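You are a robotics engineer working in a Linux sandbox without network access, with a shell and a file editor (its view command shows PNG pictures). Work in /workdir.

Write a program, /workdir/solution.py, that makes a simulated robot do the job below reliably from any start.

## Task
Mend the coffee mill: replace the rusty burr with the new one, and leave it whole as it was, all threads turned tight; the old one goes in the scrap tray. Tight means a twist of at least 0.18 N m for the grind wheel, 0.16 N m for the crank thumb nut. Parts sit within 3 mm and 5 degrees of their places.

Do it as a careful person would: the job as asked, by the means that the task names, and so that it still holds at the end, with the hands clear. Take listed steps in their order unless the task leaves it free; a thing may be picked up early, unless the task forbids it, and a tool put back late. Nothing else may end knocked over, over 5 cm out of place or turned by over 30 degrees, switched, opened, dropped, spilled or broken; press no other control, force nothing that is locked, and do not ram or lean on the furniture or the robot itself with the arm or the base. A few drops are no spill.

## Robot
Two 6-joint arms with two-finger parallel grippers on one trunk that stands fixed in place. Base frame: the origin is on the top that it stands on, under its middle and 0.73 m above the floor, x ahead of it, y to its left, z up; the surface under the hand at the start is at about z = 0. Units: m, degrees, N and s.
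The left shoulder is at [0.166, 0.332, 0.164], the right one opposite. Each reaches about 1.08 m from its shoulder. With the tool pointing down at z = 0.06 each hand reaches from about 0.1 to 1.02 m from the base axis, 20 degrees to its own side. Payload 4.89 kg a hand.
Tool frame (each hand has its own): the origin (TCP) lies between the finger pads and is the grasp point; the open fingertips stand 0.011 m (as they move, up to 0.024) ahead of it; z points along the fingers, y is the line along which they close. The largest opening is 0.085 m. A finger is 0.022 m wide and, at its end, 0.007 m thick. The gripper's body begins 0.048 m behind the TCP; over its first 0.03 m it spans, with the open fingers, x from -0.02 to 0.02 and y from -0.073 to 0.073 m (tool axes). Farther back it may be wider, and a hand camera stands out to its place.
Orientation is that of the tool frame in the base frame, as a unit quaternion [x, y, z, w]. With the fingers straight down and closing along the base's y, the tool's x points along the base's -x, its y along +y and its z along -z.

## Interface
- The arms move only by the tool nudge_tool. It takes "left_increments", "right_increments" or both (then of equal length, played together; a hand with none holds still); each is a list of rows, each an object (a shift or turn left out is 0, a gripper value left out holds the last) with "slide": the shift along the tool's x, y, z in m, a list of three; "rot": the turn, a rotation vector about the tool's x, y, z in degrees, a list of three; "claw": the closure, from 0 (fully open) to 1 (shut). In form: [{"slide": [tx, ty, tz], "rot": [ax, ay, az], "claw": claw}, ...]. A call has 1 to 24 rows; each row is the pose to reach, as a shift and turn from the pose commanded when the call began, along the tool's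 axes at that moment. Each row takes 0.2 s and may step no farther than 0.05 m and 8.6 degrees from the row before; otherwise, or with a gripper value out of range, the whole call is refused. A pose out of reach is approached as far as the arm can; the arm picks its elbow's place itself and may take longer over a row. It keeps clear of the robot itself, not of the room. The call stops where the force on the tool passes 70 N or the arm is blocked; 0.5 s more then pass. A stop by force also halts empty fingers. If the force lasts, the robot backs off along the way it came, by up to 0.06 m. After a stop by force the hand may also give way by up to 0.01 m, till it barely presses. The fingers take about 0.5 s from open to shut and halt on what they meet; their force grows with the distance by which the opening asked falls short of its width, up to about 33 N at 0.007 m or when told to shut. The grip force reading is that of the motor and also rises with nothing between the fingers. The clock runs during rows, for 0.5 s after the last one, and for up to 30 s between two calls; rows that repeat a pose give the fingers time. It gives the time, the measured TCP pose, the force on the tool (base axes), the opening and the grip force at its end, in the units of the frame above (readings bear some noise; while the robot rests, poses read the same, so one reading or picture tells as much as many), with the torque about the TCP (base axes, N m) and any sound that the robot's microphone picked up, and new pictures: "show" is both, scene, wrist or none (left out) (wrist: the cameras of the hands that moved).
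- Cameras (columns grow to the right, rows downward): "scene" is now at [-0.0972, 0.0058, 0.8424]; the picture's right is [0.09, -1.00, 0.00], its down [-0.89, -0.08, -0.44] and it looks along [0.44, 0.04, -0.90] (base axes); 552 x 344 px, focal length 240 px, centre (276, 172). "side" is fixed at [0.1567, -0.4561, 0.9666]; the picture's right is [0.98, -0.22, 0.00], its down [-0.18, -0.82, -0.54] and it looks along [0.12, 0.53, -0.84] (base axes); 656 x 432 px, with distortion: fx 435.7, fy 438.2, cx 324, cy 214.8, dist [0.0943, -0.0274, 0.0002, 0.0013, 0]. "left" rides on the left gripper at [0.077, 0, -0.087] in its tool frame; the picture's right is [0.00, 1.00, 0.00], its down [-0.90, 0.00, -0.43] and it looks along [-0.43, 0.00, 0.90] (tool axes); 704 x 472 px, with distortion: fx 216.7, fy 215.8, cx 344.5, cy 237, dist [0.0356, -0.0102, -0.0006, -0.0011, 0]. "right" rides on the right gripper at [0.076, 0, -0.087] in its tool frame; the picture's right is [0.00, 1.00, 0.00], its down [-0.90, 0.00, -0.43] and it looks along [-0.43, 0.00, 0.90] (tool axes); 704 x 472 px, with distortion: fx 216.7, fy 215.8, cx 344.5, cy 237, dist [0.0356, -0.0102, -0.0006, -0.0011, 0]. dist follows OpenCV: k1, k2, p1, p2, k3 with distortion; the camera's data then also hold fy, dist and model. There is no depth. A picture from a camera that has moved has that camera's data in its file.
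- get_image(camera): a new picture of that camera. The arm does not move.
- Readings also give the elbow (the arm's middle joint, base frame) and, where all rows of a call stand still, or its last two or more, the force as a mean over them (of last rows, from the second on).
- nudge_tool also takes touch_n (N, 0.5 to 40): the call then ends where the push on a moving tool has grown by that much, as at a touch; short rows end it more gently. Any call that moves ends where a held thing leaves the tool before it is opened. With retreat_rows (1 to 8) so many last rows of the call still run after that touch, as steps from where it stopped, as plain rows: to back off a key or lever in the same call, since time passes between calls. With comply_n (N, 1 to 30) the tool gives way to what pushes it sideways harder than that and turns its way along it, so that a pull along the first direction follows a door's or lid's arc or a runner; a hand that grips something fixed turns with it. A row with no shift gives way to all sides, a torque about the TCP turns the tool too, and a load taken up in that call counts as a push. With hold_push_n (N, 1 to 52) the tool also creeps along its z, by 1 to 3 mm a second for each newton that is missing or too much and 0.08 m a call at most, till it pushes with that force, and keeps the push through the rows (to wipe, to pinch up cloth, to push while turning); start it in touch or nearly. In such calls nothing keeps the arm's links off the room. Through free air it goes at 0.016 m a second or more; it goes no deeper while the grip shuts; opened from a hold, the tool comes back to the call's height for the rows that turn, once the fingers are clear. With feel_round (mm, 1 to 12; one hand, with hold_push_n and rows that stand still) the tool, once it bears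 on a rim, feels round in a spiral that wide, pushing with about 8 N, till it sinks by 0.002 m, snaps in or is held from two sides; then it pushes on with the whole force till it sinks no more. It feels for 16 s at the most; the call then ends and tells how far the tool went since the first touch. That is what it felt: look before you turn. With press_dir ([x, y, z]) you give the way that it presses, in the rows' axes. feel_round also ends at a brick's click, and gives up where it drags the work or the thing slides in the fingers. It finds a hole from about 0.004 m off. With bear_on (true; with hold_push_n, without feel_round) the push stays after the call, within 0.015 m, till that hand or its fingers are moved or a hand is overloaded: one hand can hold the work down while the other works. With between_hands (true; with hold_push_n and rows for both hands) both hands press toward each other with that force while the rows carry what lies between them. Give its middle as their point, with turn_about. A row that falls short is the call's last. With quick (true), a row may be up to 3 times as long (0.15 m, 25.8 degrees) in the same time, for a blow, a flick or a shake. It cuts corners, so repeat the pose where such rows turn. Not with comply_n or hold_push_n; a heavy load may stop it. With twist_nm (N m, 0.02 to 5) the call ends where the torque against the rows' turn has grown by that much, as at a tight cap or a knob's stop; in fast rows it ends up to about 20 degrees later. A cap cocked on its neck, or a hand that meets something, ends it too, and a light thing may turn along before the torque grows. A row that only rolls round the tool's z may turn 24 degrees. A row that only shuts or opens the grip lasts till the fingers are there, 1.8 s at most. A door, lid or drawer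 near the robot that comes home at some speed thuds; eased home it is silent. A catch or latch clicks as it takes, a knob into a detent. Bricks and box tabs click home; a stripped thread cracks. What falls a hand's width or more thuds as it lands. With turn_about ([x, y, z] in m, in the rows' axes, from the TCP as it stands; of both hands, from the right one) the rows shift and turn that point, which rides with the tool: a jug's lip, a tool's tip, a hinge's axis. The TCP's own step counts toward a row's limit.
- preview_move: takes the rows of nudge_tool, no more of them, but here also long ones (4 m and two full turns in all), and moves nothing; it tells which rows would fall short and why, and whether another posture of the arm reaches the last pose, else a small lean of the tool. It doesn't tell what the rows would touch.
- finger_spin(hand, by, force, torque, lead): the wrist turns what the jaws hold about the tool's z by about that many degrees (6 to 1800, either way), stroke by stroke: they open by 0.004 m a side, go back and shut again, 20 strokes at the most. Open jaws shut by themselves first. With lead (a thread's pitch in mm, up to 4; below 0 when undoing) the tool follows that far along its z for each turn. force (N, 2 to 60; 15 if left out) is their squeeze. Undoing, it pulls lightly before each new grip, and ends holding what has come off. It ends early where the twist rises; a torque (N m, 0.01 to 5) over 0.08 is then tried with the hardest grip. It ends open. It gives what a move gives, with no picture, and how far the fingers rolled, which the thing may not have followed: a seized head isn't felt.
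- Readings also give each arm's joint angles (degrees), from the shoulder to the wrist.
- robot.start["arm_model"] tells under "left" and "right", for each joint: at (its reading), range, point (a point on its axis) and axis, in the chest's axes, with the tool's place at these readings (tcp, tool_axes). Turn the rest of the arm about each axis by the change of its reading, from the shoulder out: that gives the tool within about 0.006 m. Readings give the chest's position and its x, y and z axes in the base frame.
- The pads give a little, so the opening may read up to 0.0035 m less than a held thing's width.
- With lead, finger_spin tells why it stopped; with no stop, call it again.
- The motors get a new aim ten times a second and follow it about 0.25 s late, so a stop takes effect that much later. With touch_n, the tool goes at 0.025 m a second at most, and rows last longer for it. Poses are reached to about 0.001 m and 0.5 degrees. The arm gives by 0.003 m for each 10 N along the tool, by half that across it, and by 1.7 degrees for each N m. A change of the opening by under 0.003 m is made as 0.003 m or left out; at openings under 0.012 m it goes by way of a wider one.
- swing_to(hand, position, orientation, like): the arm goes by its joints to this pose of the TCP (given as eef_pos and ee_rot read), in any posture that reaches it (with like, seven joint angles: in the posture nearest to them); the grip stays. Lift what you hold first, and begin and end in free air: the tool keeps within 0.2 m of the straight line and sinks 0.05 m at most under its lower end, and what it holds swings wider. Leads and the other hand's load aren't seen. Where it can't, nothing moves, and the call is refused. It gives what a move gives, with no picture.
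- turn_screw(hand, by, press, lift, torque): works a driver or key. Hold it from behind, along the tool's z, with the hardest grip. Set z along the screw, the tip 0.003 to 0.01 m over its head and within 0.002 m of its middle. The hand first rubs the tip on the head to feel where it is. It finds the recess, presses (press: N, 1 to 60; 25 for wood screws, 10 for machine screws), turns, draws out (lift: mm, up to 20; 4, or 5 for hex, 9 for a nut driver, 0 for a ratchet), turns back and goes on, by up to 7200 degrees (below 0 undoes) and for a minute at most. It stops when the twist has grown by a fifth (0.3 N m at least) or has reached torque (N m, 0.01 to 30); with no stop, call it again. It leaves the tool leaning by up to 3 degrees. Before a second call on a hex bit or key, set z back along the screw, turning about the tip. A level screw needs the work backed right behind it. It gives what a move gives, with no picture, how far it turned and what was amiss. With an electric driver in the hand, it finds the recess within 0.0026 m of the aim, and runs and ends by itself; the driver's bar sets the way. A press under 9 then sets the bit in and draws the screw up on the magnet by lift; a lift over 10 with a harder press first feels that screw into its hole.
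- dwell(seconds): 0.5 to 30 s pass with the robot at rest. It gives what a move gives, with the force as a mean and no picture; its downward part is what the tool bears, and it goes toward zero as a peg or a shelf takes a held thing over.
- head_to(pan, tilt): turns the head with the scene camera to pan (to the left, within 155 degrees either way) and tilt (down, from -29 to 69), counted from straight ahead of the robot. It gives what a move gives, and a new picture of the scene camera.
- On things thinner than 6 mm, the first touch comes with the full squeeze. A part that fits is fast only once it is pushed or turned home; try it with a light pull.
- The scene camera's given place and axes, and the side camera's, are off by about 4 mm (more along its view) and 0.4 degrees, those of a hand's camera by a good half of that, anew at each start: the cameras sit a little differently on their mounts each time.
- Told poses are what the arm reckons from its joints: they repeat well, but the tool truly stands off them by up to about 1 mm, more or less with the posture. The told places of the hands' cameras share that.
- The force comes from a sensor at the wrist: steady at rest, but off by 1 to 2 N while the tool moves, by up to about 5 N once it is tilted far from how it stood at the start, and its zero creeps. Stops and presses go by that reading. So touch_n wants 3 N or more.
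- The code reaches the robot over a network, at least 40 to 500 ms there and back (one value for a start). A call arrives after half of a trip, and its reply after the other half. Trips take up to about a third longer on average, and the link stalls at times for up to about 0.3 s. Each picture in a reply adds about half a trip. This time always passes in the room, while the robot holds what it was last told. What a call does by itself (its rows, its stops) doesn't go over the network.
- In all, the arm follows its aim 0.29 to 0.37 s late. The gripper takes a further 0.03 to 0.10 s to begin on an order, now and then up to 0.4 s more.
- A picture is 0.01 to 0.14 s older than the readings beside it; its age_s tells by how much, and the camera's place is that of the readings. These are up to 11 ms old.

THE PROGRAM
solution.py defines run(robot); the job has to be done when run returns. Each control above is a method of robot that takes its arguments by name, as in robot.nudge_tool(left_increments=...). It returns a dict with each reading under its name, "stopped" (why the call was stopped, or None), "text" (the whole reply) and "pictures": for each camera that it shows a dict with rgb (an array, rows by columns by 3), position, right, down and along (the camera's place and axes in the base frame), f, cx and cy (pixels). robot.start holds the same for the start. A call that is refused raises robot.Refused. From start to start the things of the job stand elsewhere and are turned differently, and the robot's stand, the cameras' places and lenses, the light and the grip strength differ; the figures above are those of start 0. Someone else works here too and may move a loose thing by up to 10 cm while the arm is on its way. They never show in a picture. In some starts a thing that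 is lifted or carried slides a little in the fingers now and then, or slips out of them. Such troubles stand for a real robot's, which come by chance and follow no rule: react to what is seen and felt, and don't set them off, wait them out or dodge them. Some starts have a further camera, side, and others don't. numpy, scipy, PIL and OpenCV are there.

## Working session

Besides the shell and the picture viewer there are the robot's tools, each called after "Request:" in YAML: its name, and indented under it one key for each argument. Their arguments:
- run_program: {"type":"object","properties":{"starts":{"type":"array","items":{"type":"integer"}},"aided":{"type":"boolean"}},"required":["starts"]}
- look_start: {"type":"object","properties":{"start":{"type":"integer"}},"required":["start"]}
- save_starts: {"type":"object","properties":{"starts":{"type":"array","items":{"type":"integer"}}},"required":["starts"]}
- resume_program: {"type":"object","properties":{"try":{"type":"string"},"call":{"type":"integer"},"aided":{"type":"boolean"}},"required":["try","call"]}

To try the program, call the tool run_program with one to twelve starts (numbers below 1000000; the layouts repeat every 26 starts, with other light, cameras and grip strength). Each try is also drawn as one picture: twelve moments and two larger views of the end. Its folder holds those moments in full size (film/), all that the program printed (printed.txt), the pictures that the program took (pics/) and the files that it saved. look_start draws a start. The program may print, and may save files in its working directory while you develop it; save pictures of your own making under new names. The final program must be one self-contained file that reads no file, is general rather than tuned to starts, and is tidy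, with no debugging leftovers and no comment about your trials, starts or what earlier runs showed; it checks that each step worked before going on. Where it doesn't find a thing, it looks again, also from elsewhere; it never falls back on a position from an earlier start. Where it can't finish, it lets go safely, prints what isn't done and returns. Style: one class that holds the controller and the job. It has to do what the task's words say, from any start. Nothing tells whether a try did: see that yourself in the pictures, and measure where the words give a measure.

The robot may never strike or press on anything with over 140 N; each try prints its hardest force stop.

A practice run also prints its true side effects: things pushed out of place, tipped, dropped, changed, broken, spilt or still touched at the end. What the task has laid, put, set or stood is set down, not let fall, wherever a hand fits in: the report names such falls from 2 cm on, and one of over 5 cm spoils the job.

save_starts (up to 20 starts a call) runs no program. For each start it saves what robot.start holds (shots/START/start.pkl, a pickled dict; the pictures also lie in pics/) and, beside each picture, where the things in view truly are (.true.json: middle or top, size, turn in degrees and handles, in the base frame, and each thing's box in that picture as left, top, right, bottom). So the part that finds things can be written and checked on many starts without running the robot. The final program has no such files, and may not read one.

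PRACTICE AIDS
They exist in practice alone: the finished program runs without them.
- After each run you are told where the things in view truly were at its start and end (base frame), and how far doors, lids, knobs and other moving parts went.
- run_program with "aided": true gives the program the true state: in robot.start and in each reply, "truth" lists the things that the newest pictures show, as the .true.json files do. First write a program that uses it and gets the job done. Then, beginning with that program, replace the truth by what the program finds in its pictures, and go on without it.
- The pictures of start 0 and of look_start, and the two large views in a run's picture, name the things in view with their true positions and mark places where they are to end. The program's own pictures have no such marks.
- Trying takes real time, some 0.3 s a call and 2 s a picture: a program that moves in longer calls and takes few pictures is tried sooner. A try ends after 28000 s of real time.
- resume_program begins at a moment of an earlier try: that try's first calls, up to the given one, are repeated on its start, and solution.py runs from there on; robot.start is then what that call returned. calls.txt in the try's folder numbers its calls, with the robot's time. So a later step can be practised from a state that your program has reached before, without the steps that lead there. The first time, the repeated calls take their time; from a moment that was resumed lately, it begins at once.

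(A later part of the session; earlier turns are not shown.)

Request:
run_program:
  starts: [122,104,106,116,125,117]
  aided: true

```text
start 122: the program ran to its end; ended at 887 s after 448 calls; force stops 0; side effects: none; picture: runs/021_start122/film.png
truly, at the start (base frame, m): coffee mill body middle [0.255, -0.187, 0.102], turned -137.0 degrees; new burr middle [0.219, -0.37, 0.02], turned -61.0 degrees; mill hopper middle [0.255, -0.187, 0.133], turned -137.0 degrees; lock collar middle [0.255, -0.187, 0.176], turned -137.0 degrees; mill crank middle [0.219, -0.221, 0.203], turned -137.0 degrees; grind wheel middle [0.255, -0.187, 0.168], turned -137.0 degrees; crank thumb nut middle [0.255, -0.187, 0.201], turned -137.0 degrees; rusty burr middle [0.255, -0.187, 0.119], turned -137.0 degrees; cmill scrap top [0.26, 0.302, 0.004], turned -106.0 degrees; coffee mill leaflet middle [0.643, -0.126, 0.133], turned -88.0 degrees; coffee mill drawer middle [0.241, -0.172, 0.028], slid to 0.0 (shut 0.0, open 0.06); blue parts tray middle [0.219, -0.37, 0.006], turned -61.0 degrees
truly, at the end (base frame, m): coffee mill body middle [0.26, -0.197, 0.102], turned -145.0 degrees; new burr middle [0.26, -0.197, 0.119], turned -4.0 degrees; mill hopper middle [0.26, -0.197, 0.133], turned -147.0 degrees; lock collar middle [0.26, -0.196, 0.176], turned -55.0 degrees; mill crank middle [0.325, 0.085, 0.013], turned -127.0 degrees; grind wheel middle [0.26, -0.197, 0.167], turned -4.0 degrees; crank thumb nut middle [0.381, -0.04, 0.009], turned -143.0 degrees; rusty burr middle [0.267, 0.298, 0.02], turned 142.0 degrees; cmill scrap top [0.26, 0.302, 0.004], turned -106.0 degrees; blue parts tray middle [0.219, -0.371, 0.006], turned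 -61.0 degrees; coffee mill drawer middle [0.248, -0.18, 0.028], slid to 0.0 (shut 0.0, open 0.06)
truly, parts that move: coffee mill drawer slides from 0 (shut) to 60 (open) mm: 0 at the start, 0 to 0 on the way, 0 at the end
! 266 hopper pick_up<install stopped in row 2 (right hand): the held thing left the tool; the commanded pose is now the measured one
! 387 crank travel<fit<install stopped in row 6 (right hand): the held thing left the tool; the commanded pose is now the measured one
398 found crank at [0.362 0.124] err [ 16.3 -11.3] yaw -2.9 floor 0.000/-0.008 tilt 75 calls 7
405 no grip on crank
409 found crank at [0.366 0.118] err [ 15.2 -12. ] yaw -2.6 floor 0.000/-0.008 tilt 75 calls 4
416 no grip on crank
Stopped because the crank is not found. Not done: put the crank on; put the thumb nut on.

start 104: the program ran to its end; ended at 804 s after 429 calls; force stops 0; side effects: none; picture: runs/021_start104/film.png
truly, at the start (base frame, m): coffee mill body middle [0.273, 0.167, 0.102], turned -110.0 degrees; new burr middle [0.251, -0.239, 0.02], turned -114.0 degrees; mill hopper middle [0.273, 0.167, 0.133], turned -110.0 degrees; lock collar middle [0.273, 0.167, 0.176], turned -110.0 degrees; mill crank middle [0.256, 0.121, 0.203], turned -110.0 degrees; grind wheel middle [0.273, 0.167, 0.168], turned -110.0 degrees; crank thumb nut middle [0.273, 0.167, 0.201], turned -110.0 degrees; rusty burr middle [0.273, 0.167, 0.119], turned -110.0 degrees; cmill scrap top [0.236, 0.407, 0.004], turned -73.0 degrees; coffee mill leaflet middle [0.656, 0.07, 0.133], turned -92.0 degrees; scrap tray middle [0.236, 0.407, 0.015], turned -73.0 degrees
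truly, at the end (base frame, m): coffee mill body middle [0.27, 0.163, 0.102], turned -112.0 degrees; new burr middle [0.27, 0.163, 0.119], turned 151.0 degrees; mill hopper middle [0.27, 0.163, 0.133], turned -112.0 degrees; mill crank middle [0.25, 0.118, 0.203], turned -115.0 degrees; grind wheel middle [0.27, 0.163, 0.167], turned 19.0 degrees; crank thumb nut middle [0.27, 0.163, 0.201], turned 142.0 degrees; rusty burr middle [0.247, 0.403, 0.02], turned -67.0 degrees; cmill scrap top [0.236, 0.407, 0.004], turned -73.0 degrees; coffee mill drawer middle [0.251, 0.171, 0.028], slid to 0.0 (shut 0.0, open 0.06); coffee mill leaflet middle [0.656, 0.07, 0.133], turned -92.0 degrees; scrap tray middle [0.236, 0.407, 0.015], turned -73.0 degrees
truly, parts that move: coffee mill drawer slides from 0 (shut) to 60 (open) mm: 0 at the start, 0 to 0 on the way, 0 at the end
164 SLID hopper setdown inhand [ 0.2  0.2 44.5] (was [ 0.2  0.7 41.4]) tilt 0 dyaw 4
387 SLID thumb nut hover inhand [-0.3 -0.3 18.1] (was [ 1.   0.3 17.1]) tilt 0 dyaw -6
The mill is mended and the rusty burr is in the scrap tray.

start 106: the program ran to its end; ended at 836 s after 441 calls; force stops 0; side effects: none; picture: runs/021_start106/film.png
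truly, at the start (base frame, m): coffee mill body middle [0.18, -0.05, 0.102], turned -80.0 degrees; new burr middle [0.207, -0.473, 0.02], turned -59.0 degrees; mill hopper middle [0.18, -0.05, 0.133], turned -80.0 degrees; lock collar middle [0.18, -0.05, 0.176], turned -80.0 degrees; mill crank middle [0.189, -0.099, 0.203], turned -80.0 degrees; grind wheel middle [0.18, -0.05, 0.168], turned -80.0 degrees; crank thumb nut middle [0.18, -0.05, 0.201], turned -80.0 degrees; rusty burr middle [0.18, -0.05, 0.119], turned -80.0 degrees; cmill scrap top [0.278, 0.256, 0.004], turned -79.0 degrees; coffee mill leaflet middle [0.643, 0.026, 0.133], turned -95.0 degrees
truly, at the end (base frame, m): coffee mill body middle [0.186, -0.053, 0.102], turned -84.0 degrees; new burr middle [0.186, -0.053, 0.119], turned 31.0 degrees; mill hopper middle [0.186, -0.053, 0.133], turned -84.0 degrees; lock collar middle [0.186, -0.053, 0.176], turned 94.0 degrees; mill crank middle [0.189, -0.102, 0.203], turned -87.0 degrees; grind wheel middle [0.186, -0.053, 0.167], turned 52.0 degrees; crank thumb nut middle [0.186, -0.053, 0.201], turned 48.0 degrees; rusty burr middle [0.287, 0.251, 0.02], turned 172.0 degrees; cmill scrap top [0.278, 0.256, 0.004], turned -79.0 degrees; coffee mill drawer middle [0.166, -0.055, 0.028], slid to 0.0 (shut 0.0, open 0.06); scrap tray middle [0.278, 0.256, 0.015], turned -79.0 degrees
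truly, parts that move: coffee mill drawer slides from 0 (shut) to 60 (open) mm: 0 at the start, 0 to 0 on the way, 0 at the end
333 found collar at [0.35  0.058] err [ 0.5 -2.1] yaw 0.3 floor 0.000/0.000 tilt 0 calls 4
The mill is mended and the rusty burr is in the scrap tray.

start 116: the program ran to its end; ended at 551 s after 333 calls; force stops 0; side effects: none; picture: runs/021_start116/film.png
truly, at the start (base frame, m): coffee mill body middle [0.175, -0.085, 0.102], turned -128.0 degrees; new burr middle [0.258, -0.265, 0.02], turned -88.0 degrees; mill hopper middle [0.175, -0.085, 0.133], turned -128.0 degrees; lock collar middle [0.175, -0.085, 0.176], turned -128.0 degrees; mill crank middle [0.145, -0.124, 0.203], turned -128.0 degrees; grind wheel middle [0.175, -0.085, 0.168], turned -128.0 degrees; crank thumb nut middle [0.175, -0.085, 0.201], turned -128.0 degrees; rusty burr middle [0.175, -0.085, 0.119], turned -128.0 degrees; cmill scrap top [0.256, 0.45, 0.004], turned -66.0 degrees; blue parts tray middle [0.258, -0.265, 0.006], turned -88.0 degrees
truly, at the end (base frame, m): coffee mill body middle [0.176, -0.083, 0.102], turned -127.0 degrees; new burr middle [0.175, -0.083, 0.119], turned -56.0 degrees; mill hopper middle [0.175, -0.083, 0.133], turned -126.0 degrees; lock collar middle [0.36, 0.0, 0.005], turned -139.0 degrees; mill crank middle [0.398, -0.191, 0.023], turned -165.0 degrees; grind wheel middle [0.221, 0.122, 0.005], turned -114.0 degrees; crank thumb nut middle [0.29, 0.061, 0.009], turned -131.0 degrees; rusty burr middle [0.266, 0.449, 0.02], turned 169.0 degrees; cmill scrap top [0.256, 0.45, 0.004], turned -66.0 degrees; blue parts tray middle [0.258, -0.265, 0.006], turned -88.0 degrees
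truly, parts that move: coffee mill drawer slides from 0 (shut) to 60 (open) mm: 0 at the start, 0 to 0 on the way, 0 at the end
165 SLID wheel setdown inhand [-0.9  1.1 21.1] (was [-0.5 -0.9 21.5]) tilt 0 dyaw 0
266 MOVED mill hopper [0.438, -0.33, 0.03] 173.0 -> [0.393, -0.315, 0.03] 175.0 tilt 0
269 MOVED mill hopper [0.393, -0.315, 0.03] 175.0 -> [0.365, -0.306, 0.03] 176.0 tilt 0
Stopped because the wheel is not found. Not done: put the wheel on; put the collar on; put the crank on; put the thumb nut on.

start 125: the program ran to its end; ended at 975 s after 483 calls; force stops 0; side effects: none; picture: runs/021_start125/film.png
truly, at the start (base frame, m): coffee mill body middle [0.362, -0.186, 0.102], turned -63.0 degrees; new burr middle [0.257, -0.402, 0.02], turned -87.0 degrees; mill hopper middle [0.362, -0.186, 0.133], turned -63.0 degrees; lock collar middle [0.362, -0.186, 0.176], turned -63.0 degrees; mill crank middle [0.385, -0.23, 0.203], turned -63.0 degrees; grind wheel middle [0.362, -0.186, 0.168], turned -63.0 degrees; crank thumb nut middle [0.362, -0.186, 0.201], turned -63.0 degrees; rusty burr middle [0.362, -0.186, 0.119], turned -63.0 degrees; cmill scrap top [0.245, 0.327, 0.004], turned -106.0 degrees; coffee mill leaflet middle [0.617, -0.056, 0.133], turned -99.0 degrees
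truly, at the end (base frame, m): coffee mill body middle [0.369, -0.184, 0.102], turned -62.0 degrees; new burr middle [0.369, -0.184, 0.119], turned -57.0 degrees; mill hopper middle [0.369, -0.183, 0.133], turned -63.0 degrees; lock collar middle [0.369, -0.184, 0.176], turned -65.0 degrees; mill crank middle [0.389, -0.229, 0.203], turned -65.0 degrees; grind wheel middle [0.369, -0.184, 0.167], turned -122.0 degrees; crank thumb nut middle [0.369, -0.184, 0.201], turned 17.0 degrees; rusty burr middle [0.251, 0.322, 0.02], turned -125.0 degrees; cmill scrap top [0.245, 0.327, 0.004], turned -106.0 degrees; coffee mill drawer middle [0.351, -0.193, 0.028], slid to 0.0 (shut 0.0, open 0.06); coffee mill leaflet middle [0.617, -0.056, 0.133], turned -99.0 degrees; blue parts tray middle [0.257, -0.403, 0.006], turned -87.0 degrees
truly, parts that move: coffee mill drawer slides from 0 (shut) to 60 (open) mm: 0 at the start, 0 to 0 on the way, 0 at the end
! 67 thumb nut travel<set_down<lay_aside heard: thud | stopped in row 4 (right hand): the held thing left the tool; the commanded pose is now the measured one
! 384 crank travel<fit<install heard: thud | stopped in row 5 (right hand): the held thing left the tool; the commanded pose is now the measured one
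The mill is mended and the rusty burr is in the scrap tray.

start 117: the program ran to its end; ended at 893 s after 465 calls; force stops 0; side effects: none; picture: runs/021_start117/film.png
truly, at the start (base frame, m): coffee mill body middle [0.223, -0.15, 0.102], turned -86.0 degrees; new burr middle [0.237, -0.413, 0.02], turned -78.0 degrees; mill hopper middle [0.223, -0.15, 0.133], turned -86.0 degrees; mill crank middle [0.227, -0.2, 0.203], turned -86.0 degrees; grind wheel middle [0.223, -0.15, 0.168], turned -86.0 degrees; crank thumb nut middle [0.223, -0.15, 0.201], turned -86.0 degrees; rusty burr middle [0.223, -0.15, 0.119], turned -86.0 degrees; cmill scrap top [0.234, 0.247, 0.004], turned -104.0 degrees; coffee mill leaflet middle [0.621, -0.101, 0.133], turned -94.0 degrees
truly, at the end (base frame, m): coffee mill body middle [0.236, -0.153, 0.102], turned -91.0 degrees; new burr middle [0.236, -0.153, 0.119], turned -27.0 degrees; mill hopper middle [0.237, -0.153, 0.133], turned -91.0 degrees; lock collar middle [0.236, -0.153, 0.176], turned -93.0 degrees; mill crank middle [0.232, -0.202, 0.203], turned -95.0 degrees; grind wheel middle [0.236, -0.153, 0.167], turned -3.0 degrees; crank thumb nut middle [0.236, -0.153, 0.201], turned 149.0 degrees; rusty burr middle [0.24, 0.24, 0.02], turned 172.0 degrees; cmill scrap top [0.234, 0.247, 0.004], turned -104.0 degrees; coffee mill drawer middle [0.216, -0.153, 0.028], slid to 0.0 (shut 0.0, open 0.06); coffee mill leaflet middle [0.621, -0.101, 0.133], turned -94.0 degrees
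truly, parts that move: coffee mill drawer slides from 0 (shut) to 60 (open) mm: 0 at the start, 0 to 0 on the way, 0 at the end
30 mill err [ 2.  -0.2] yaw -0.2 top thumb nut / thumb nut
! 144 wheel travel<set_down<lay_aside heard: thud | stopped in row 20 (right hand): the held thing left the tool; the commanded pose is now the measured one
340 mill err [ 2.4 -0.5] yaw 0.0 top wheel / wheel
344 found collar at [ 0.391 -0.021] err [2.1 0.4] yaw 0.2 floor 0.000/0.000 tilt 0 calls 4
365 mill err [2.4 0.6] yaw -0.5 top collar / collar
380 SLID crank hover inhand [ 3.   0.7 11.7] (was [1.2 0.5 3.2]) tilt 9 dyaw 0
400 mill err [2.3 0.1] yaw 0.0 top crank / crank
464 mill err [ 2.2 -0.2] yaw -0.2 top thumb nut / thumb nut
The mill is mended and the rusty burr is in the scrap tray.
```

```bash
cd /workdir && ls && ls dev dev/v2 dev/t runs | head -100 && wc dev/v2/sol.py dev/v2/aid.py
```

```text
__pycache__
dev
dump.py
pics
runs
shots
solution.py
start0
dev:
base.py
col.py
e1.py
e10.py
e2.py
e3.py
e4.py
e5.py
e6.py
e7.py
e8.py
e9.py
geo.py
mock.py
mont.py
slides.py
t
v1
v2
vis.py

dev/t:
cs.py
ds.py
prev.py
r1.py
r2.py
r3.py
reach.py

dev/v2:
aid.py
sol.py

runs:
003_start4
004_start4
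005_start4
005_start5
005_start6
006_start4
007_start4
008_start4
009_start4
010_start4
011_start4
012_start4
013_start4
014_start4
016_start104
016_start106
016_start111
016_start122
016_start125
016_start129
017_start104
017_start106
017_start111
017_start122
017_start125
017_start129
018_start0
018_start10
018_start12
018_start14
018_start6
019_start122
020_start122
021_start104
021_start106
021_start116
021_start117
021_start122
021_start125
  972  5758 48877 dev/v2/sol.py
  108   866  7055 dev/v2/aid.py
 1080  6624 55932 total
```

```bash
cd /workdir && sed -n 1,520p dev/v2/sol.py
```

```text
"""Replaces the rusty burr of a hand coffee mill with the new one."""
import math
from collections import namedtuple

import cv2
import numpy as np
from scipy.optimize import least_squares
from scipy.spatial.transform import Rotation

# seat: height of the underside in the mill. width: where it is gripped, level: how far above its underside,
# ahead: how far from the TCP, tilt: of the tool. period: turn that leaves it alike. pitch: of its thread.
# rim: height and radius of a circle on it that shows from above.
Part = namedtuple('Part', 'seat height radius width level ahead tilt period pitch rim colour')
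PARTS = {
    'thumb nut': Part(0.193, 0.017, 0.012, 0.0235, 0.0020, 0.0243, 0, 0, 0.0010, (0.009, 0.0120), 'brass'),
    'crank': Part(0.181, 0.045, 0.110, 0.0204, 0.0022, 0.0243, 0, 360, 0, (0.012, 0.0105), 'grey'),
    'collar': Part(0.172, 0.009, 0.012, 0.0232, 0.0018, 0.0243, 0, 90, 0, (0.009, 0.0114), 'grey'),
    'wheel': Part(0.163, 0.009, 0.017, 0.0332, 0.0020, 0.0234, 0, 0, 0.0015, (0.009, 0.0171), 'yellow'),
    'hopper': Part(0.103, 0.060, 0.050, 0.0220, 0.0470, 0.0243, 0, 180, 0, (0.053, 0.0493), 'copper'),
    'rusty burr': Part(0.103, 0.031, 0.021, 0.0208, 0.0270, 0.0180, 30, 0, 0, (0.031, 0.0104), 'copper'),
    'new burr': Part(0.103, 0.031, 0.021, 0.0208, 0.0270, 0.0180, 30, 0, 0, (0.031, 0.0104), 'steel'),
}
STACK = ('hopper', 'wheel', 'collar', 'crank', 'thumb nut')
THREAD_TURNS = 6
TIGHT = 0.3
BODY_TOP, BODY_HALF, SHOULDER, SHAFT_TOP, MILL_TOP = 0.100, 0.065, 0.191, 0.204, 0.226
HOPPER_RIM, PLATE_RIM = (0.156, 0.0470), (0.105, 0.0376)
CRANK_LENGTH = 0.095
TRAY_FLOOR, TRAY_TOP, LEAFLET_TOP = 0.004, 0.030, 0.270

# Limits of the logarithms of green, red over green and green over blue, counted from the table's wood.
COLOURS = {
    'wood': ((-1.2, -0.12, -0.11), (9, 0.12, 0.25)),
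    'grey': ((-9, -0.30, -0.48), (9, 0.06, -0.11)),
    'steel': ((-9, -0.60, -0.75), (9, 0.06, -0.11)),
    'brass': ((-9, -0.05, 0.28), (9, 0.33, 9)),
    'yellow': ((-1.9, -0.25, -0.20), (9, 0.33, 9)),
    'copper': ((-9, 0.30, -0.08), (9, 9, 9)),
    'red': ((-1.8, 0.22, -0.6), (9, 9, -0.08)),
    'blue': ((-1.8, -9, -9), (9, -0.27, -0.50)),
}

FULL_OPENING = 0.0853
WRIST_BEHIND, WRIST_OFFSET, WRIST_LIMIT = 0.242, 0.133, 166
CAMERA = np.array([0.077, 0.0, -0.087])
FINGER_ROW = 258
# Balls (x, y, z in the tool frame, radius) that cover the fingers, knuckles, body, camera and wrist.
HAND = np.array([[0, 0.024, 0.010, 0.012], [0, -0.024, 0.010, 0.012], [0, 0.042, -0.040, 0.022],
                 [0, -0.042, -0.040, 0.022], [0, 0.050, -0.065, 0.024], [0, -0.050, -0.065, 0.024],
                 [0, 0, -0.110, 0.045], [*CAMERA, 0.035], [0, 0, -WRIST_BEHIND, 0.060]])
SIDE = {'right': 1, 'left': -1}
DOWN = np.diag([-1.0, 1.0, -1.0])
UP = np.array([0.0, 0.0, 1.0])
CELL = 0.005
ROUND = np.arange(0, 360, 4.0)

View = namedtuple('View', 'rgb tones origin axes lens')
Pose = namedtuple('Pose', 'xy floor yaw')


# -------------------------------------------------------------------- geometry

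def frame(yaw, tilt=0.0):
    """Tool axes for fingers that point down, turned by yaw and tipped about their closing line."""
    return Rotation.from_euler('ZY', [yaw, tilt], degrees=True).as_matrix() @ DOWN


def along(degrees):
    return np.stack([np.cos(np.radians(degrees)), np.sin(np.radians(degrees))], -1)


def bearing(vector):
    return math.degrees(math.atan2(vector[1], vector[0]))


def wrap(degrees, period=360):
    return (degrees + period / 2) % period - period / 2


def distance(a, b):
    return np.linalg.norm(np.subtract(a, b), axis=-1)


def square_grid(centre, half, step):
    ticks = np.arange(-half, half + step / 2, step)
    return np.dstack(np.meshgrid(ticks, ticks, indexing='ij')) + centre


def polar_grid(centre, radii, angles=ROUND):
    return centre + np.asarray(radii)[None, :, None] * along(angles)[:, None, :]


# -------------------------------------------------------------------- pictures

def remounted(view, error):
    """The view with its camera shifted and turned in its own axes."""
    return view._replace(origin=view.origin + view.axes @ error[:3],
                         axes=view.axes @ Rotation.from_rotvec(error[3:6]).as_matrix())


def pixels(view, xy, z):
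    """Columns and rows of points at the height z."""
    points = np.concatenate([xy, np.broadcast_to(z, xy.shape[:-1])[..., None]], -1)
    local = (points - view.origin) @ view.axes
    x, y = np.moveaxis(np.clip(local[..., :2] / np.maximum(local[..., 2:], 1e-4), -3, 3), -1, 0)
    fx, fy, cx, cy, k1, k2, p1, p2, k3 = view.lens
    r2 = np.minimum(x * x + y * y, 4.5)
    gain = 1 + r2 * (k1 + r2 * (k2 + r2 * k3))
    column = cx + fx * (x * gain + 2 * p1 * x * y + p2 * (r2 + 2 * x * x))
    row = cy + fy * (y * gain + 2 * p2 * x * y + p1 * (r2 + 2 * y * y))
    return column.astype(np.float32), row.astype(np.float32)


def in_sight(view, xy, z):
    column, row = pixels(view, xy, z)
    return (column > 1) & (column < view.rgb.shape[1] - 2) & (row > 1) & (row < FINGER_ROW)


def sample(view, image, xy, z):
    return cv2.remap(image, *pixels(view, xy, z), cv2.INTER_CUBIC, borderMode=cv2.BORDER_REPLICATE)


def shows(view, colour, xy, z):
    """Which of the points have this colour in the picture."""
    tones, (low, high) = sample(view, view.tones, xy, z), COLOURS[colour]
    return ((tones > low) & (tones < high)).all(-1)


def find_rings(view, centre, half, z, radius):
    """Level circles of this height and radius near the centre, as (share of the rim seen, middle), best first."""
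    step = max(min(radius / 16, 0.0015), 0.7 * (view.origin[2] - z) / view.lens[0])
    grid = square_grid(centre, half + radius + 3 * step, step)
    patch = cv2.GaussianBlur(sample(view, view.tones, grid, z), (0, 0), 0.7) * [1, 2, 1.5]
    gx, gy = np.gradient(patch, axis=(0, 1))
    edges = ((gx + 1j * gy) ** 2).sum(2) / ((gx ** 2 + gy ** 2).sum(2) + 0.04 ** 2)
    offsets = square_grid(0, math.ceil(radius / step) + 2, 1) @ [1, 1j]
    ring = np.exp(-((abs(offsets) - radius / step) / 0.9) ** 2)
    kernel = ring / ring.sum() * np.exp(2j * np.angle(offsets))
    score = cv2.filter2D(edges.real, -1, kernel.real) + cv2.filter2D(edges.imag, -1, kernel.imag)
    peaks = (score == cv2.dilate(score, np.ones((9, 9)))) & (score > 0.3)
    peaks &= (distance(grid, centre) <= half) & in_sight(view, grid, z)
    return sorted(zip(score[peaks], grid[peaks]), key=lambda found: -found[0])


def ring_score(view, centre, z, radius):
    return max((score for score, _ in find_rings(view, centre, 0.004, z, radius)), default=0.0)


def fit_circle(view, centre, z, radius, reach, dark_inside=False):
    """Middle, radius and edge points of the circle that lies within reach of the given one."""
    circle = np.r_[centre, radius]
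    for span in (reach, max(0.0012, reach / 2)):
        radii = circle[2] + np.linspace(-span, span, 41)
        strip = sample(view, view.rgb, polar_grid(circle[:2], radii), z)
        slope = cv2.GaussianBlur(np.gradient(strip, axis=1), (7, 3), 0)
        strength = slope.sum(2) if dark_inside else np.linalg.norm(slope, axis=2)
        best = np.clip(strength.argmax(1), 1, 39)
        before, peak, after = (strength[np.arange(len(ROUND)), best + k] for k in (-1, 0, 1))
        fine = np.clip(0.5 * (before - after) / np.minimum(before - 2 * peak + after, -1e-6), -1, 1)
        points = circle[:2] + (radii[best] + fine * span / 20)[:, None] * along(ROUND)
        fit = least_squares(lambda c: distance(points, c[:2]) - c[2], circle,
                            loss='cauchy', f_scale=0.0002, x_scale=0.001)
        circle = fit.x
    return circle[:2], circle[2], points[abs(fit.fun) < 0.0005]


def fit_mounting(views, outlines, z, guess):
    """The camera error (6 values) and circle (3 values) that bring the outlines of several views together."""
    rays = [(np.c_[points, np.full(len(points), z)] - view.origin) @ view.axes
            for view, points in zip((remounted(view, guess) for view in views), outlines)]

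    def misfit(x):
        terms = [x[:3] / 0.0025, x[3:6] / 0.005]
        for view, local in zip((remounted(view, x) for view in views), rays):
            way = local @ view.axes.T
            points = view.origin[:2] + way[:, :2] * (z - view.origin[2]) / way[:, 2:]
            terms.append((distance(points, x[6:8]) - x[8]) / 0.0008)
        return np.concatenate(terms)
    return least_squares(misfit, guess, x_scale=0.001).x


def find_bar(view, centre, z, inner, outer):
    """Direction of a narrow grey bar that runs out from the centre, or None."""
    angles = np.arange(0, 360, 0.5)
    line = polar_grid(centre, np.linspace(inner, outer, 12), angles)
    middle, left, right = (sample(view, view.tones, line + k * along(angles + 90)[:, None], z) for k in (0, 0.01, -0.01))
    bar = (shows(view, 'grey', line, z) & (np.minimum(distance(middle, left), distance(middle, right)) > 0.22)).mean(1)
    wide = np.mean([np.roll(bar, k) for k in range(-3, 4)], 0)
    if wide.max() < 0.7:
        return None
    offsets = wrap(angles - angles[wide.argmax()])
    return angles[wide.argmax()] + np.average(offsets, weights=bar * (abs(offsets) < 20))


def square_hole_yaw(view, centre, z):
    grid = square_grid(centre, 0.008, 0.0002)
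    gx, gy = np.gradient(cv2.GaussianBlur(sample(view, view.rgb, grid, z).sum(2), (0, 0), 2))
    slopes = (gx + 1j * gy)[distance(grid, centre) < 0.0075]
    return np.angle((slopes ** 4 / (abs(slopes) ** 2 + 1e-6)).sum(), deg=True) / 4


def body_yaw(view, centre):
    """Direction of the edges of the mill's square top, from 0 to 90 degrees."""
    yaws = np.arange(0, 360, 0.25)
    spread = np.r_[np.linspace(-0.06, -0.02, 20), np.linspace(0.02, 0.06, 20)]
    lines = [sample(view, view.tones, polar_grid(centre, spread, yaws + 90)
                    + (BODY_HALF + 0.0008 * k) * along(yaws)[:, None], BODY_TOP) for k in range(-2, 3)]
    contrast = sum(abs(np.clip(outer - inner, -0.15, 0.15).mean(1)).sum(1)
                   for inner, outer in zip(lines, lines[2:]))
    return yaws[contrast.reshape(4, -1).sum(0).argmax()]


def find_tray(view, colour, centre, half, z):
    """Outline of the largest patch of a tray's colour near the centre, or None."""
    grid = square_grid(centre, half, 0.002)
    mask = (shows(view, colour, grid, z) & in_sight(view, grid, z)).astype(np.uint8)
    mask = cv2.morphologyEx(mask, cv2.MORPH_OPEN, np.ones((3, 3)))
    count, labels, stats, _ = cv2.connectedComponentsWithStats(mask)
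    areas = stats[1:, cv2.CC_STAT_AREA] * 0.002 ** 2
    areas[areas > 0.03] = 0
    if count < 2 or areas.max() < 0.004:
        return None
    return cv2.convexHull(grid[labels == 1 + areas.argmax()].astype(np.float32))[:, 0]


def middle_of(outline):
    return np.array(cv2.minAreaRect(outline)[0])


def find_mill(view, centre, half):
    """Rough middle of the mill near the centre and the rim by which it shows, or None."""
    for rim, colour, probe in ((HOPPER_RIM, 'copper', (0.030, 0.040)), (PLATE_RIM, 'grey', (0.025, 0.029))):
        for score, xy in find_rings(view, centre, half, *rim):
            if score > 0.62 and shows(view, colour, polar_grid(xy, probe), rim[0]).mean() > 0.45:
                return xy, rim
    return None


def topmost_part(view, centre, rim):
    """The uppermost part on the shaft, seen from straight above; None for the bare shaft."""
    def share(colour, radii, z):
        return shows(view, colour, polar_grid(centre, radii), z).mean()

    def has_rim(name):
        part = PARTS[name]
        return ring_score(view, centre, part.seat + part.rim[0], part.rim[1]) > 0.55

    if rim == PLATE_RIM:
        if share('copper', (0.013, 0.016), 0.12) > 0.5:
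            return 'rusty burr'
        return 'new burr' if has_rim('new burr') else None
    if find_bar(view, centre, 0.19, 0.052, 0.068) is not None:
        return 'thumb nut' if share('brass', (0.008, 0.010), 0.2) > 0.4 else 'crank'
    if np.median(sample(view, view.tones, polar_grid(centre, (0.0145, 0.016)), 0.172)[..., 0]) < -0.8:
        return 'hopper'
    return 'collar' if has_rim('collar') else 'wheel'


def floor_under(view, xy):
    """Height of what a small part stands on: a tray's floor or the table."""
    around = polar_grid(xy, (0.026, 0.030))
    return TRAY_FLOOR * any(shows(view, colour, around, 0).mean() > 0.4 for colour in ('blue', 'red'))


def upright_parts(view, name, centre, half):
    """Rough poses of what looks like this part standing upright near the centre, best first."""
    part = PARTS[name]
    z, radius = part.rim
    poses = []
    for score, xy in find_rings(view, centre, half, z + 0.002 * ('burr' in name), radius):
        if score < (0.52 if name == 'crank' else 0.65):
            break
        if shows(view, part.colour, polar_grid(xy, (0.7 * radius, 0.8 * radius)), z).mean() < 0.45:
            continue
        bar = find_bar(view, xy, 0.058 if name == 'hopper' else 0.009, 0.024, 0.044)
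        if (bar is not None) != (part.period > 90):
            continue
        floor = floor_under(view, xy)
        if 'burr' in name and ring_score(view, xy, floor + 0.004, 0.0202) < 0.4:
            continue
        poses.append(Pose(xy, floor, bar or 0.0))
    return poses


def refined(view, name, pose):
    """The exact pose of an upright part seen from close above, or None if its rim does not fit."""
    z, radius = pose.floor + PARTS[name].rim[0], PARTS[name].rim[1]
    xy, found, points = fit_circle(view, pose.xy, z, radius, 0.002)
    if abs(found - radius) > 0.0005 + 0.03 * radius or len(points) < 0.5 * len(ROUND):
        return None
    if name == 'collar':
        return Pose(xy, pose.floor, square_hole_yaw(view, xy, z))
    if name == 'crank':
        return Pose(xy, pose.floor, find_bar(view, xy, z - 0.003, 0.030, 0.055) or pose.yaw)
    if name == 'hopper':
        xy = fit_circle(view, xy, pose.floor + 0.060, 0.011, 0.0015)[0]
        return Pose(xy, pose.floor, find_bar(view, xy, pose.floor + 0.058, 0.024, 0.044) or pose.yaw)
    return Pose(xy, pose.floor, 0.0)


class MillMender:
    """The right hand strips and rebuilds the mill; the left one takes the rusty burr to the scrap tray."""

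    def __init__(self, robot):
        self.robot = robot
        self.state = robot.start
        chest = np.array(robot.start['chest position'])
        self.base = {hand: chest[:2] + robot.start['arm_model'][hand]['point'][0][:2] for hand in SIDE}
        self.aim = {hand: self.measured(hand) for hand in SIDE}
        self.load = dict.fromkeys(SIDE)
        self.wood = {}
        self.mounting = {hand: np.zeros(6) for hand in SIDE}
        self.table = square_grid(np.array([0.4, 0.0]), 0.8, CELL)
        self.bare_room = self.tall_room = None
        self.mill = self.mill_yaw = self.mill_view = None
        self.top = STACK[-1]
        self.hopper_turn = 0.0
        self.loose = {}

    # ---------------------------------------------------------------- arms

    def measured(self, hand):
        return (np.array(self.state[hand + '_eef_pos']),
                Rotation.from_quat(self.state[hand + '_ee_rot']).as_matrix())

    def wrist(self, hand):
        return self.state[hand + '_joint angles'][6]

    def heading(self, hand, xy):
        """The tool yaw at which the wrist is in the middle of its range over this point."""
        reach = xy[:2] - self.base[hand]
        skew = math.degrees(math.asin(min(WRIST_OFFSET / np.linalg.norm(reach), 0.9)))
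        return bearing(reach) - SIDE[hand] * skew

    def nearest_yaw(self, hand, xy, yaw, period=360):
        """Of the yaws that the period makes alike, the one nearest to the middle of the wrist's range."""
        middle = self.heading(hand, xy)
        return middle + wrap(yaw - middle, period)

    def outward(self, hand, xy):
        """The yaw that points away from the nearer of the two arms."""
        base = min(self.base.values(), key=lambda base: distance(base, xy))
        middle = self.heading(hand, xy)
        return middle + np.clip(wrap(bearing(xy - base) - middle), -140, 140)

    def yaw_tilt(self, hand):
        """Yaw and tilt of the commanded pose; the yaw counts the wrist's turns."""
        axes = self.aim[hand][1]
        rough = SIDE[hand] * (self.state[hand + '_joint angles'][0] - self.wrist(hand))
        yaw = rough + wrap(math.degrees(math.atan2(-axes[0, 1], axes[1, 1])) - rough)
        return yaw, math.degrees(math.atan2(-axes[:2, 2] @ along(yaw), -axes[2, 2]))

    def rows(self, hand, poses):
        start, axes = self.aim[hand]
        return [{'slide': (axes.T @ (position - start)).tolist(),
                 'rot': Rotation.from_matrix(axes.T @ turned).as_rotvec(degrees=True).tolist()}
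                for position, turned in poses]

    def nudge(self, hand, rows, end, **options):
        """Plays the rows and keeps track of the commanded pose. Tells whether they ran through."""
        start = self.aim[hand][0]
        self.state = self.robot.nudge_tool(**{hand + '_increments': rows}, **options)
        if not self.state['stopped'] and 'out of reach' not in self.state['text']:
            self.aim[hand] = end
            return True
        position, axes = self.measured(hand)
        way = end[0] - start
        if "row's line" in self.state['text'] and way @ way > 1e-10:
            position = start + way * (way @ (position - start)) / (way @ way)
        self.aim[hand] = (position, axes)
        return False

    def move(self, hand, position, yaw=None, tilt=None, step=0.04, opening=None, **options):
        """Moves in a straight line. Tells whether the hand got there."""
        start, (yaw0, tilt0) = self.aim[hand][0], self.yaw_tilt(hand)
        turn, tip = 0 if yaw is None else yaw - yaw0, 0 if tilt is None else tilt - tilt0
        count = max(1, math.ceil(distance(position, start) / step), math.ceil(math.hypot(turn, tip) / 7.8))
        poses = [(start + (position - start) * f, frame(yaw0 + turn * f, tilt0 + tip * f))
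                 for f in np.arange(1, count + 1) / count]
        for first in range(0, count, 22):
            piece = poses[first:first + 22]
            rows = self.rows(hand, piece)
            if opening is not None:
                rows[0]['claw'] = 1 - opening / FULL_OPENING
            if not self.nudge(hand, rows, piece[-1], **options):
                return False
        return True

    def shift(self, hand, rise, **options):
        return self.move(hand, self.aim[hand][0] + rise * UP, **options)

    def roll(self, hand, degrees, sink=0.0, rate=23.5, **options):
        """Turns the tool about its own axis; positive is clockwise from above."""
        count = max(1, math.ceil(abs(degrees) / rate))
        for first in range(0, count, 24):
            share = np.arange(1, min(24, count - first) + 1) / count
            position, axes = self.aim[hand]
            end = (position + axes[:, 2] * sink * share[-1],
                   axes @ Rotation.from_euler('z', degrees * share[-1], degrees=True).as_matrix())
            rows = [{'slide': [0, 0, sink * f], 'rot': [0, 0, degrees * f]} for f in share]
            if not self.nudge(hand, rows, end, **options):
                return False
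        return True

    def jaws(self, hand, opening):
        self.nudge(hand, [{'claw': 1 - opening / FULL_OPENING}], self.aim[hand])

    def settle(self, hand):
        """In free air, draws the tracked pose toward the measured one, so that no error builds up."""
        (aimed, aimed_axes), (position, axes) = self.aim[hand], self.measured(hand)
        error = Rotation.from_matrix(aimed_axes.T @ axes).as_rotvec()
        self.aim[hand] = (aimed + 0.4 * (position - aimed),
                          aimed_axes @ Rotation.from_rotvec(0.4 * error).as_matrix())

    def travel(self, hand, position, yaw, tilt=0.0, opening=None):
        """Goes up, across at the lowest height that is clear, and down. Tells whether the hand got there."""
        here = np.r_[self.aim[hand][0], self.yaw_tilt(hand)]
        way = np.linspace(here, np.r_[position, yaw, tilt], 12)
        for top in np.array([0.07, 0.13, MILL_TOP + 0.009, LEAFLET_TOP + 0.02]) + self.hang(hand):
            if all(self.clearance(hand, np.r_[pose[:2], top], *pose[3:]) > 0.008 for pose in way[1:-1]):
                break
        done = here[2] > top - 0.002 or self.move(hand, np.r_[here[:2], top])
        done = done and self.move(hand, np.r_[position[:2], max(position[2], top)], yaw, tilt, opening=opening)
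        done = done and (position[2] > top - 0.0005 or self.move(hand, position, yaw, tilt))
        self.settle(hand)
        return done

    def rest_position(self, hand, heading, reach, z):
        return np.r_[self.base[hand] + reach * along(heading) + WRIST_OFFSET * along(heading + SIDE[hand] * 90), z]

    def swing_left(self, *headings):
        """Turns the raised left arm about its base."""
        if self.aim['left'][0][2] < 0.33:
            self.shift('left', 0.34 - self.aim['left'][0][2])
        for heading in headings:
            self.state = self.robot.swing_to(
                hand='left', position=self.rest_position('left', heading, 0.40, 0.42).tolist(),
                orientation=Rotation.from_matrix(frame(heading)).as_quat().tolist(),
                like=[-heading, -5, 0, 85, 80, 90, 0])
            self.aim['left'] = self.measured('left')

    # ---------------------------------------------------------------- room to move

    def obstacles(self, skip=None):
        """Upright cylinders (x, y, radius, top) that cover the mill and the loose parts."""
        cylinders = [(*self.mill, BODY_HALF, PLATE_RIM[0]), (*self.mill, 0.052, 0.21)]
        cylinders += [(*xy, 0.036, BODY_TOP) for xy in self.mill + 0.057 * along(self.mill_yaw + np.arange(45, 360, 90))]
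        if self.top in ('crank', 'thumb nut'):
            cylinders += [(*(self.mill + d * along(self.mill_yaw)), 0.016, MILL_TOP) for d in (0.06, 0.08, CRANK_LENGTH)]
        for name, pose in self.loose.items():
            if name == 'crank' != skip:
                cylinders += [(*(pose.xy + d * along(pose.yaw)), 0.014, 0.015 + 0.32 * d)
                              for d in np.linspace(0, CRANK_LENGTH, 6)]
            elif name != skip:
                cylinders.append((*pose.xy, PARTS[name].radius, pose.floor + PARTS[name].height))
        return np.array(cylinders)

    def room_at(self, room, xy):
        cells = np.clip(np.rint((xy - self.table[0, 0]) / CELL).astype(int), 0, len(room) - 1)
        return room[cells[..., 0], cells[..., 1]]

    def hang(self, hand):
        """How far the fingers or their load reach below the TCP."""
        part = PARTS.get(self.load[hand])
        return max(0.025, part.ahead * math.cos(math.radians(part.tilt)) + part.level if part else 0)

    def clearance(self, hand, position, yaw, tilt, skip=None):
        """The least gap between the hand with its load and the things on the table."""
        if self.mill_yaw is None:
            return 0.0
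        balls = np.c_[position + HAND[:, :3] @ frame(yaw, tilt).T, HAND[:, 3]]
        if self.load[hand]:
            radius = PARTS[self.load[hand]].radius
            balls = np.r_[balls, [[*(position + (radius - self.hang(hand)) * UP), radius]]]
        things, under = self.obstacles(skip), balls[:, 2] - balls[:, 3]
        beside = distance(balls[:, None, :2], things[:, :2]) - balls[:, 3:] - things[:, 2]
        return min(np.maximum(beside / 2, under[:, None] - things[:, 3]).min(),
                   np.maximum(self.room_at(self.tall_room, balls[:, :2]) - balls[:, 3], under - LEAFLET_TOP).min())

    def leeway(self, hand, position, yaw, tilt, skip=None):
        """The clearance, also counting the arm: its shoulder swings over the table, and its elbow leans
        far back when the wrist comes near the base."""
        wrist = position - WRIST_BEHIND * frame(yaw, tilt)[:, 2]
        reach, heading = distance(wrist[:2], self.base[hand]), self.heading(hand, wrist)
        shoulder = self.base[hand] + WRIST_OFFSET * along(heading + SIDE[hand] * np.array([90, 105, 120]))
        things = self.obstacles(skip)
        things = things[things[:, 3] > 0.11]
        return min(self.clearance(hand, position, yaw, tilt, skip),
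                   (distance(shoulder[:, None], things[:, :2]) - things[:, 2]).min() - 0.08,
                   reach - np.interp(wrist[2], (0.3, 0.42), (0.27, 0.325)), 0.88 - reach,
                   0.002 * (WRIST_LIMIT - abs(yaw - heading)))

    def reaches(self, hand, position, yaw, tilt):
        """Tells whether the arm can come down to this pose without meeting the robot or the end of a joint."""
        here = np.r_[self.aim[hand][0], self.yaw_tilt(hand)]
        above = np.r_[position[:2], max(here[2], position[2] + 0.05), yaw, tilt]
        poses = [(pose[:3], frame(*pose[3:])) for pose in np.linspace(here, above, 5)[1:]]
        rows = self.rows(hand, poses + [(position, frame(yaw, tilt))])
        return 'fall short' not in self.robot.preview_move(**{hand + '_increments': rows})['text']

    def easiest(self, hand, poses, skip=None):
        """Of poses (position, yaw, tilt) in order of liking, the first in reach with enough leeway, else the roomiest."""
        poses = sorted(poses, key=lambda pose: -min(self.leeway(hand, *pose, skip), 0.01))
        return next((pose for pose in poses[:12] if self.reaches(hand, *pose)), poses[0])

    def yaws_around(self, hand, xy):
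        """Yaws all round, beginning with the one that points away from the robot."""
        turns = sorted(range(-165, 181, 15), key=abs)
        return [self.nearest_yaw(hand, xy, self.outward(hand, xy) + turn) for turn in turns]

    def free_spot(self, name, offset):
        """A bare place on the table for the part in the right hand, whose yaw is the tool's less the offset."""
        part = PARTS[name]
        middle = CRANK_LENGTH / 2 * (name == 'crank')
        size = part.radius - middle
        gap = np.minimum(self.bare_room - size - 0.015, self.tall_room - 0.07 - size / 2)
        for x, y, radius, top in self.obstacles(name):
            gap = np.minimum(gap, distance(self.table, (x, y)) - radius - size - 0.01 - min(top, 0.06))
        reach = distance(self.table, self.base['right'])
        score = (np.minimum(gap, 0.03) + 0.15 * np.minimum(self.tall_room, 0.17)
```

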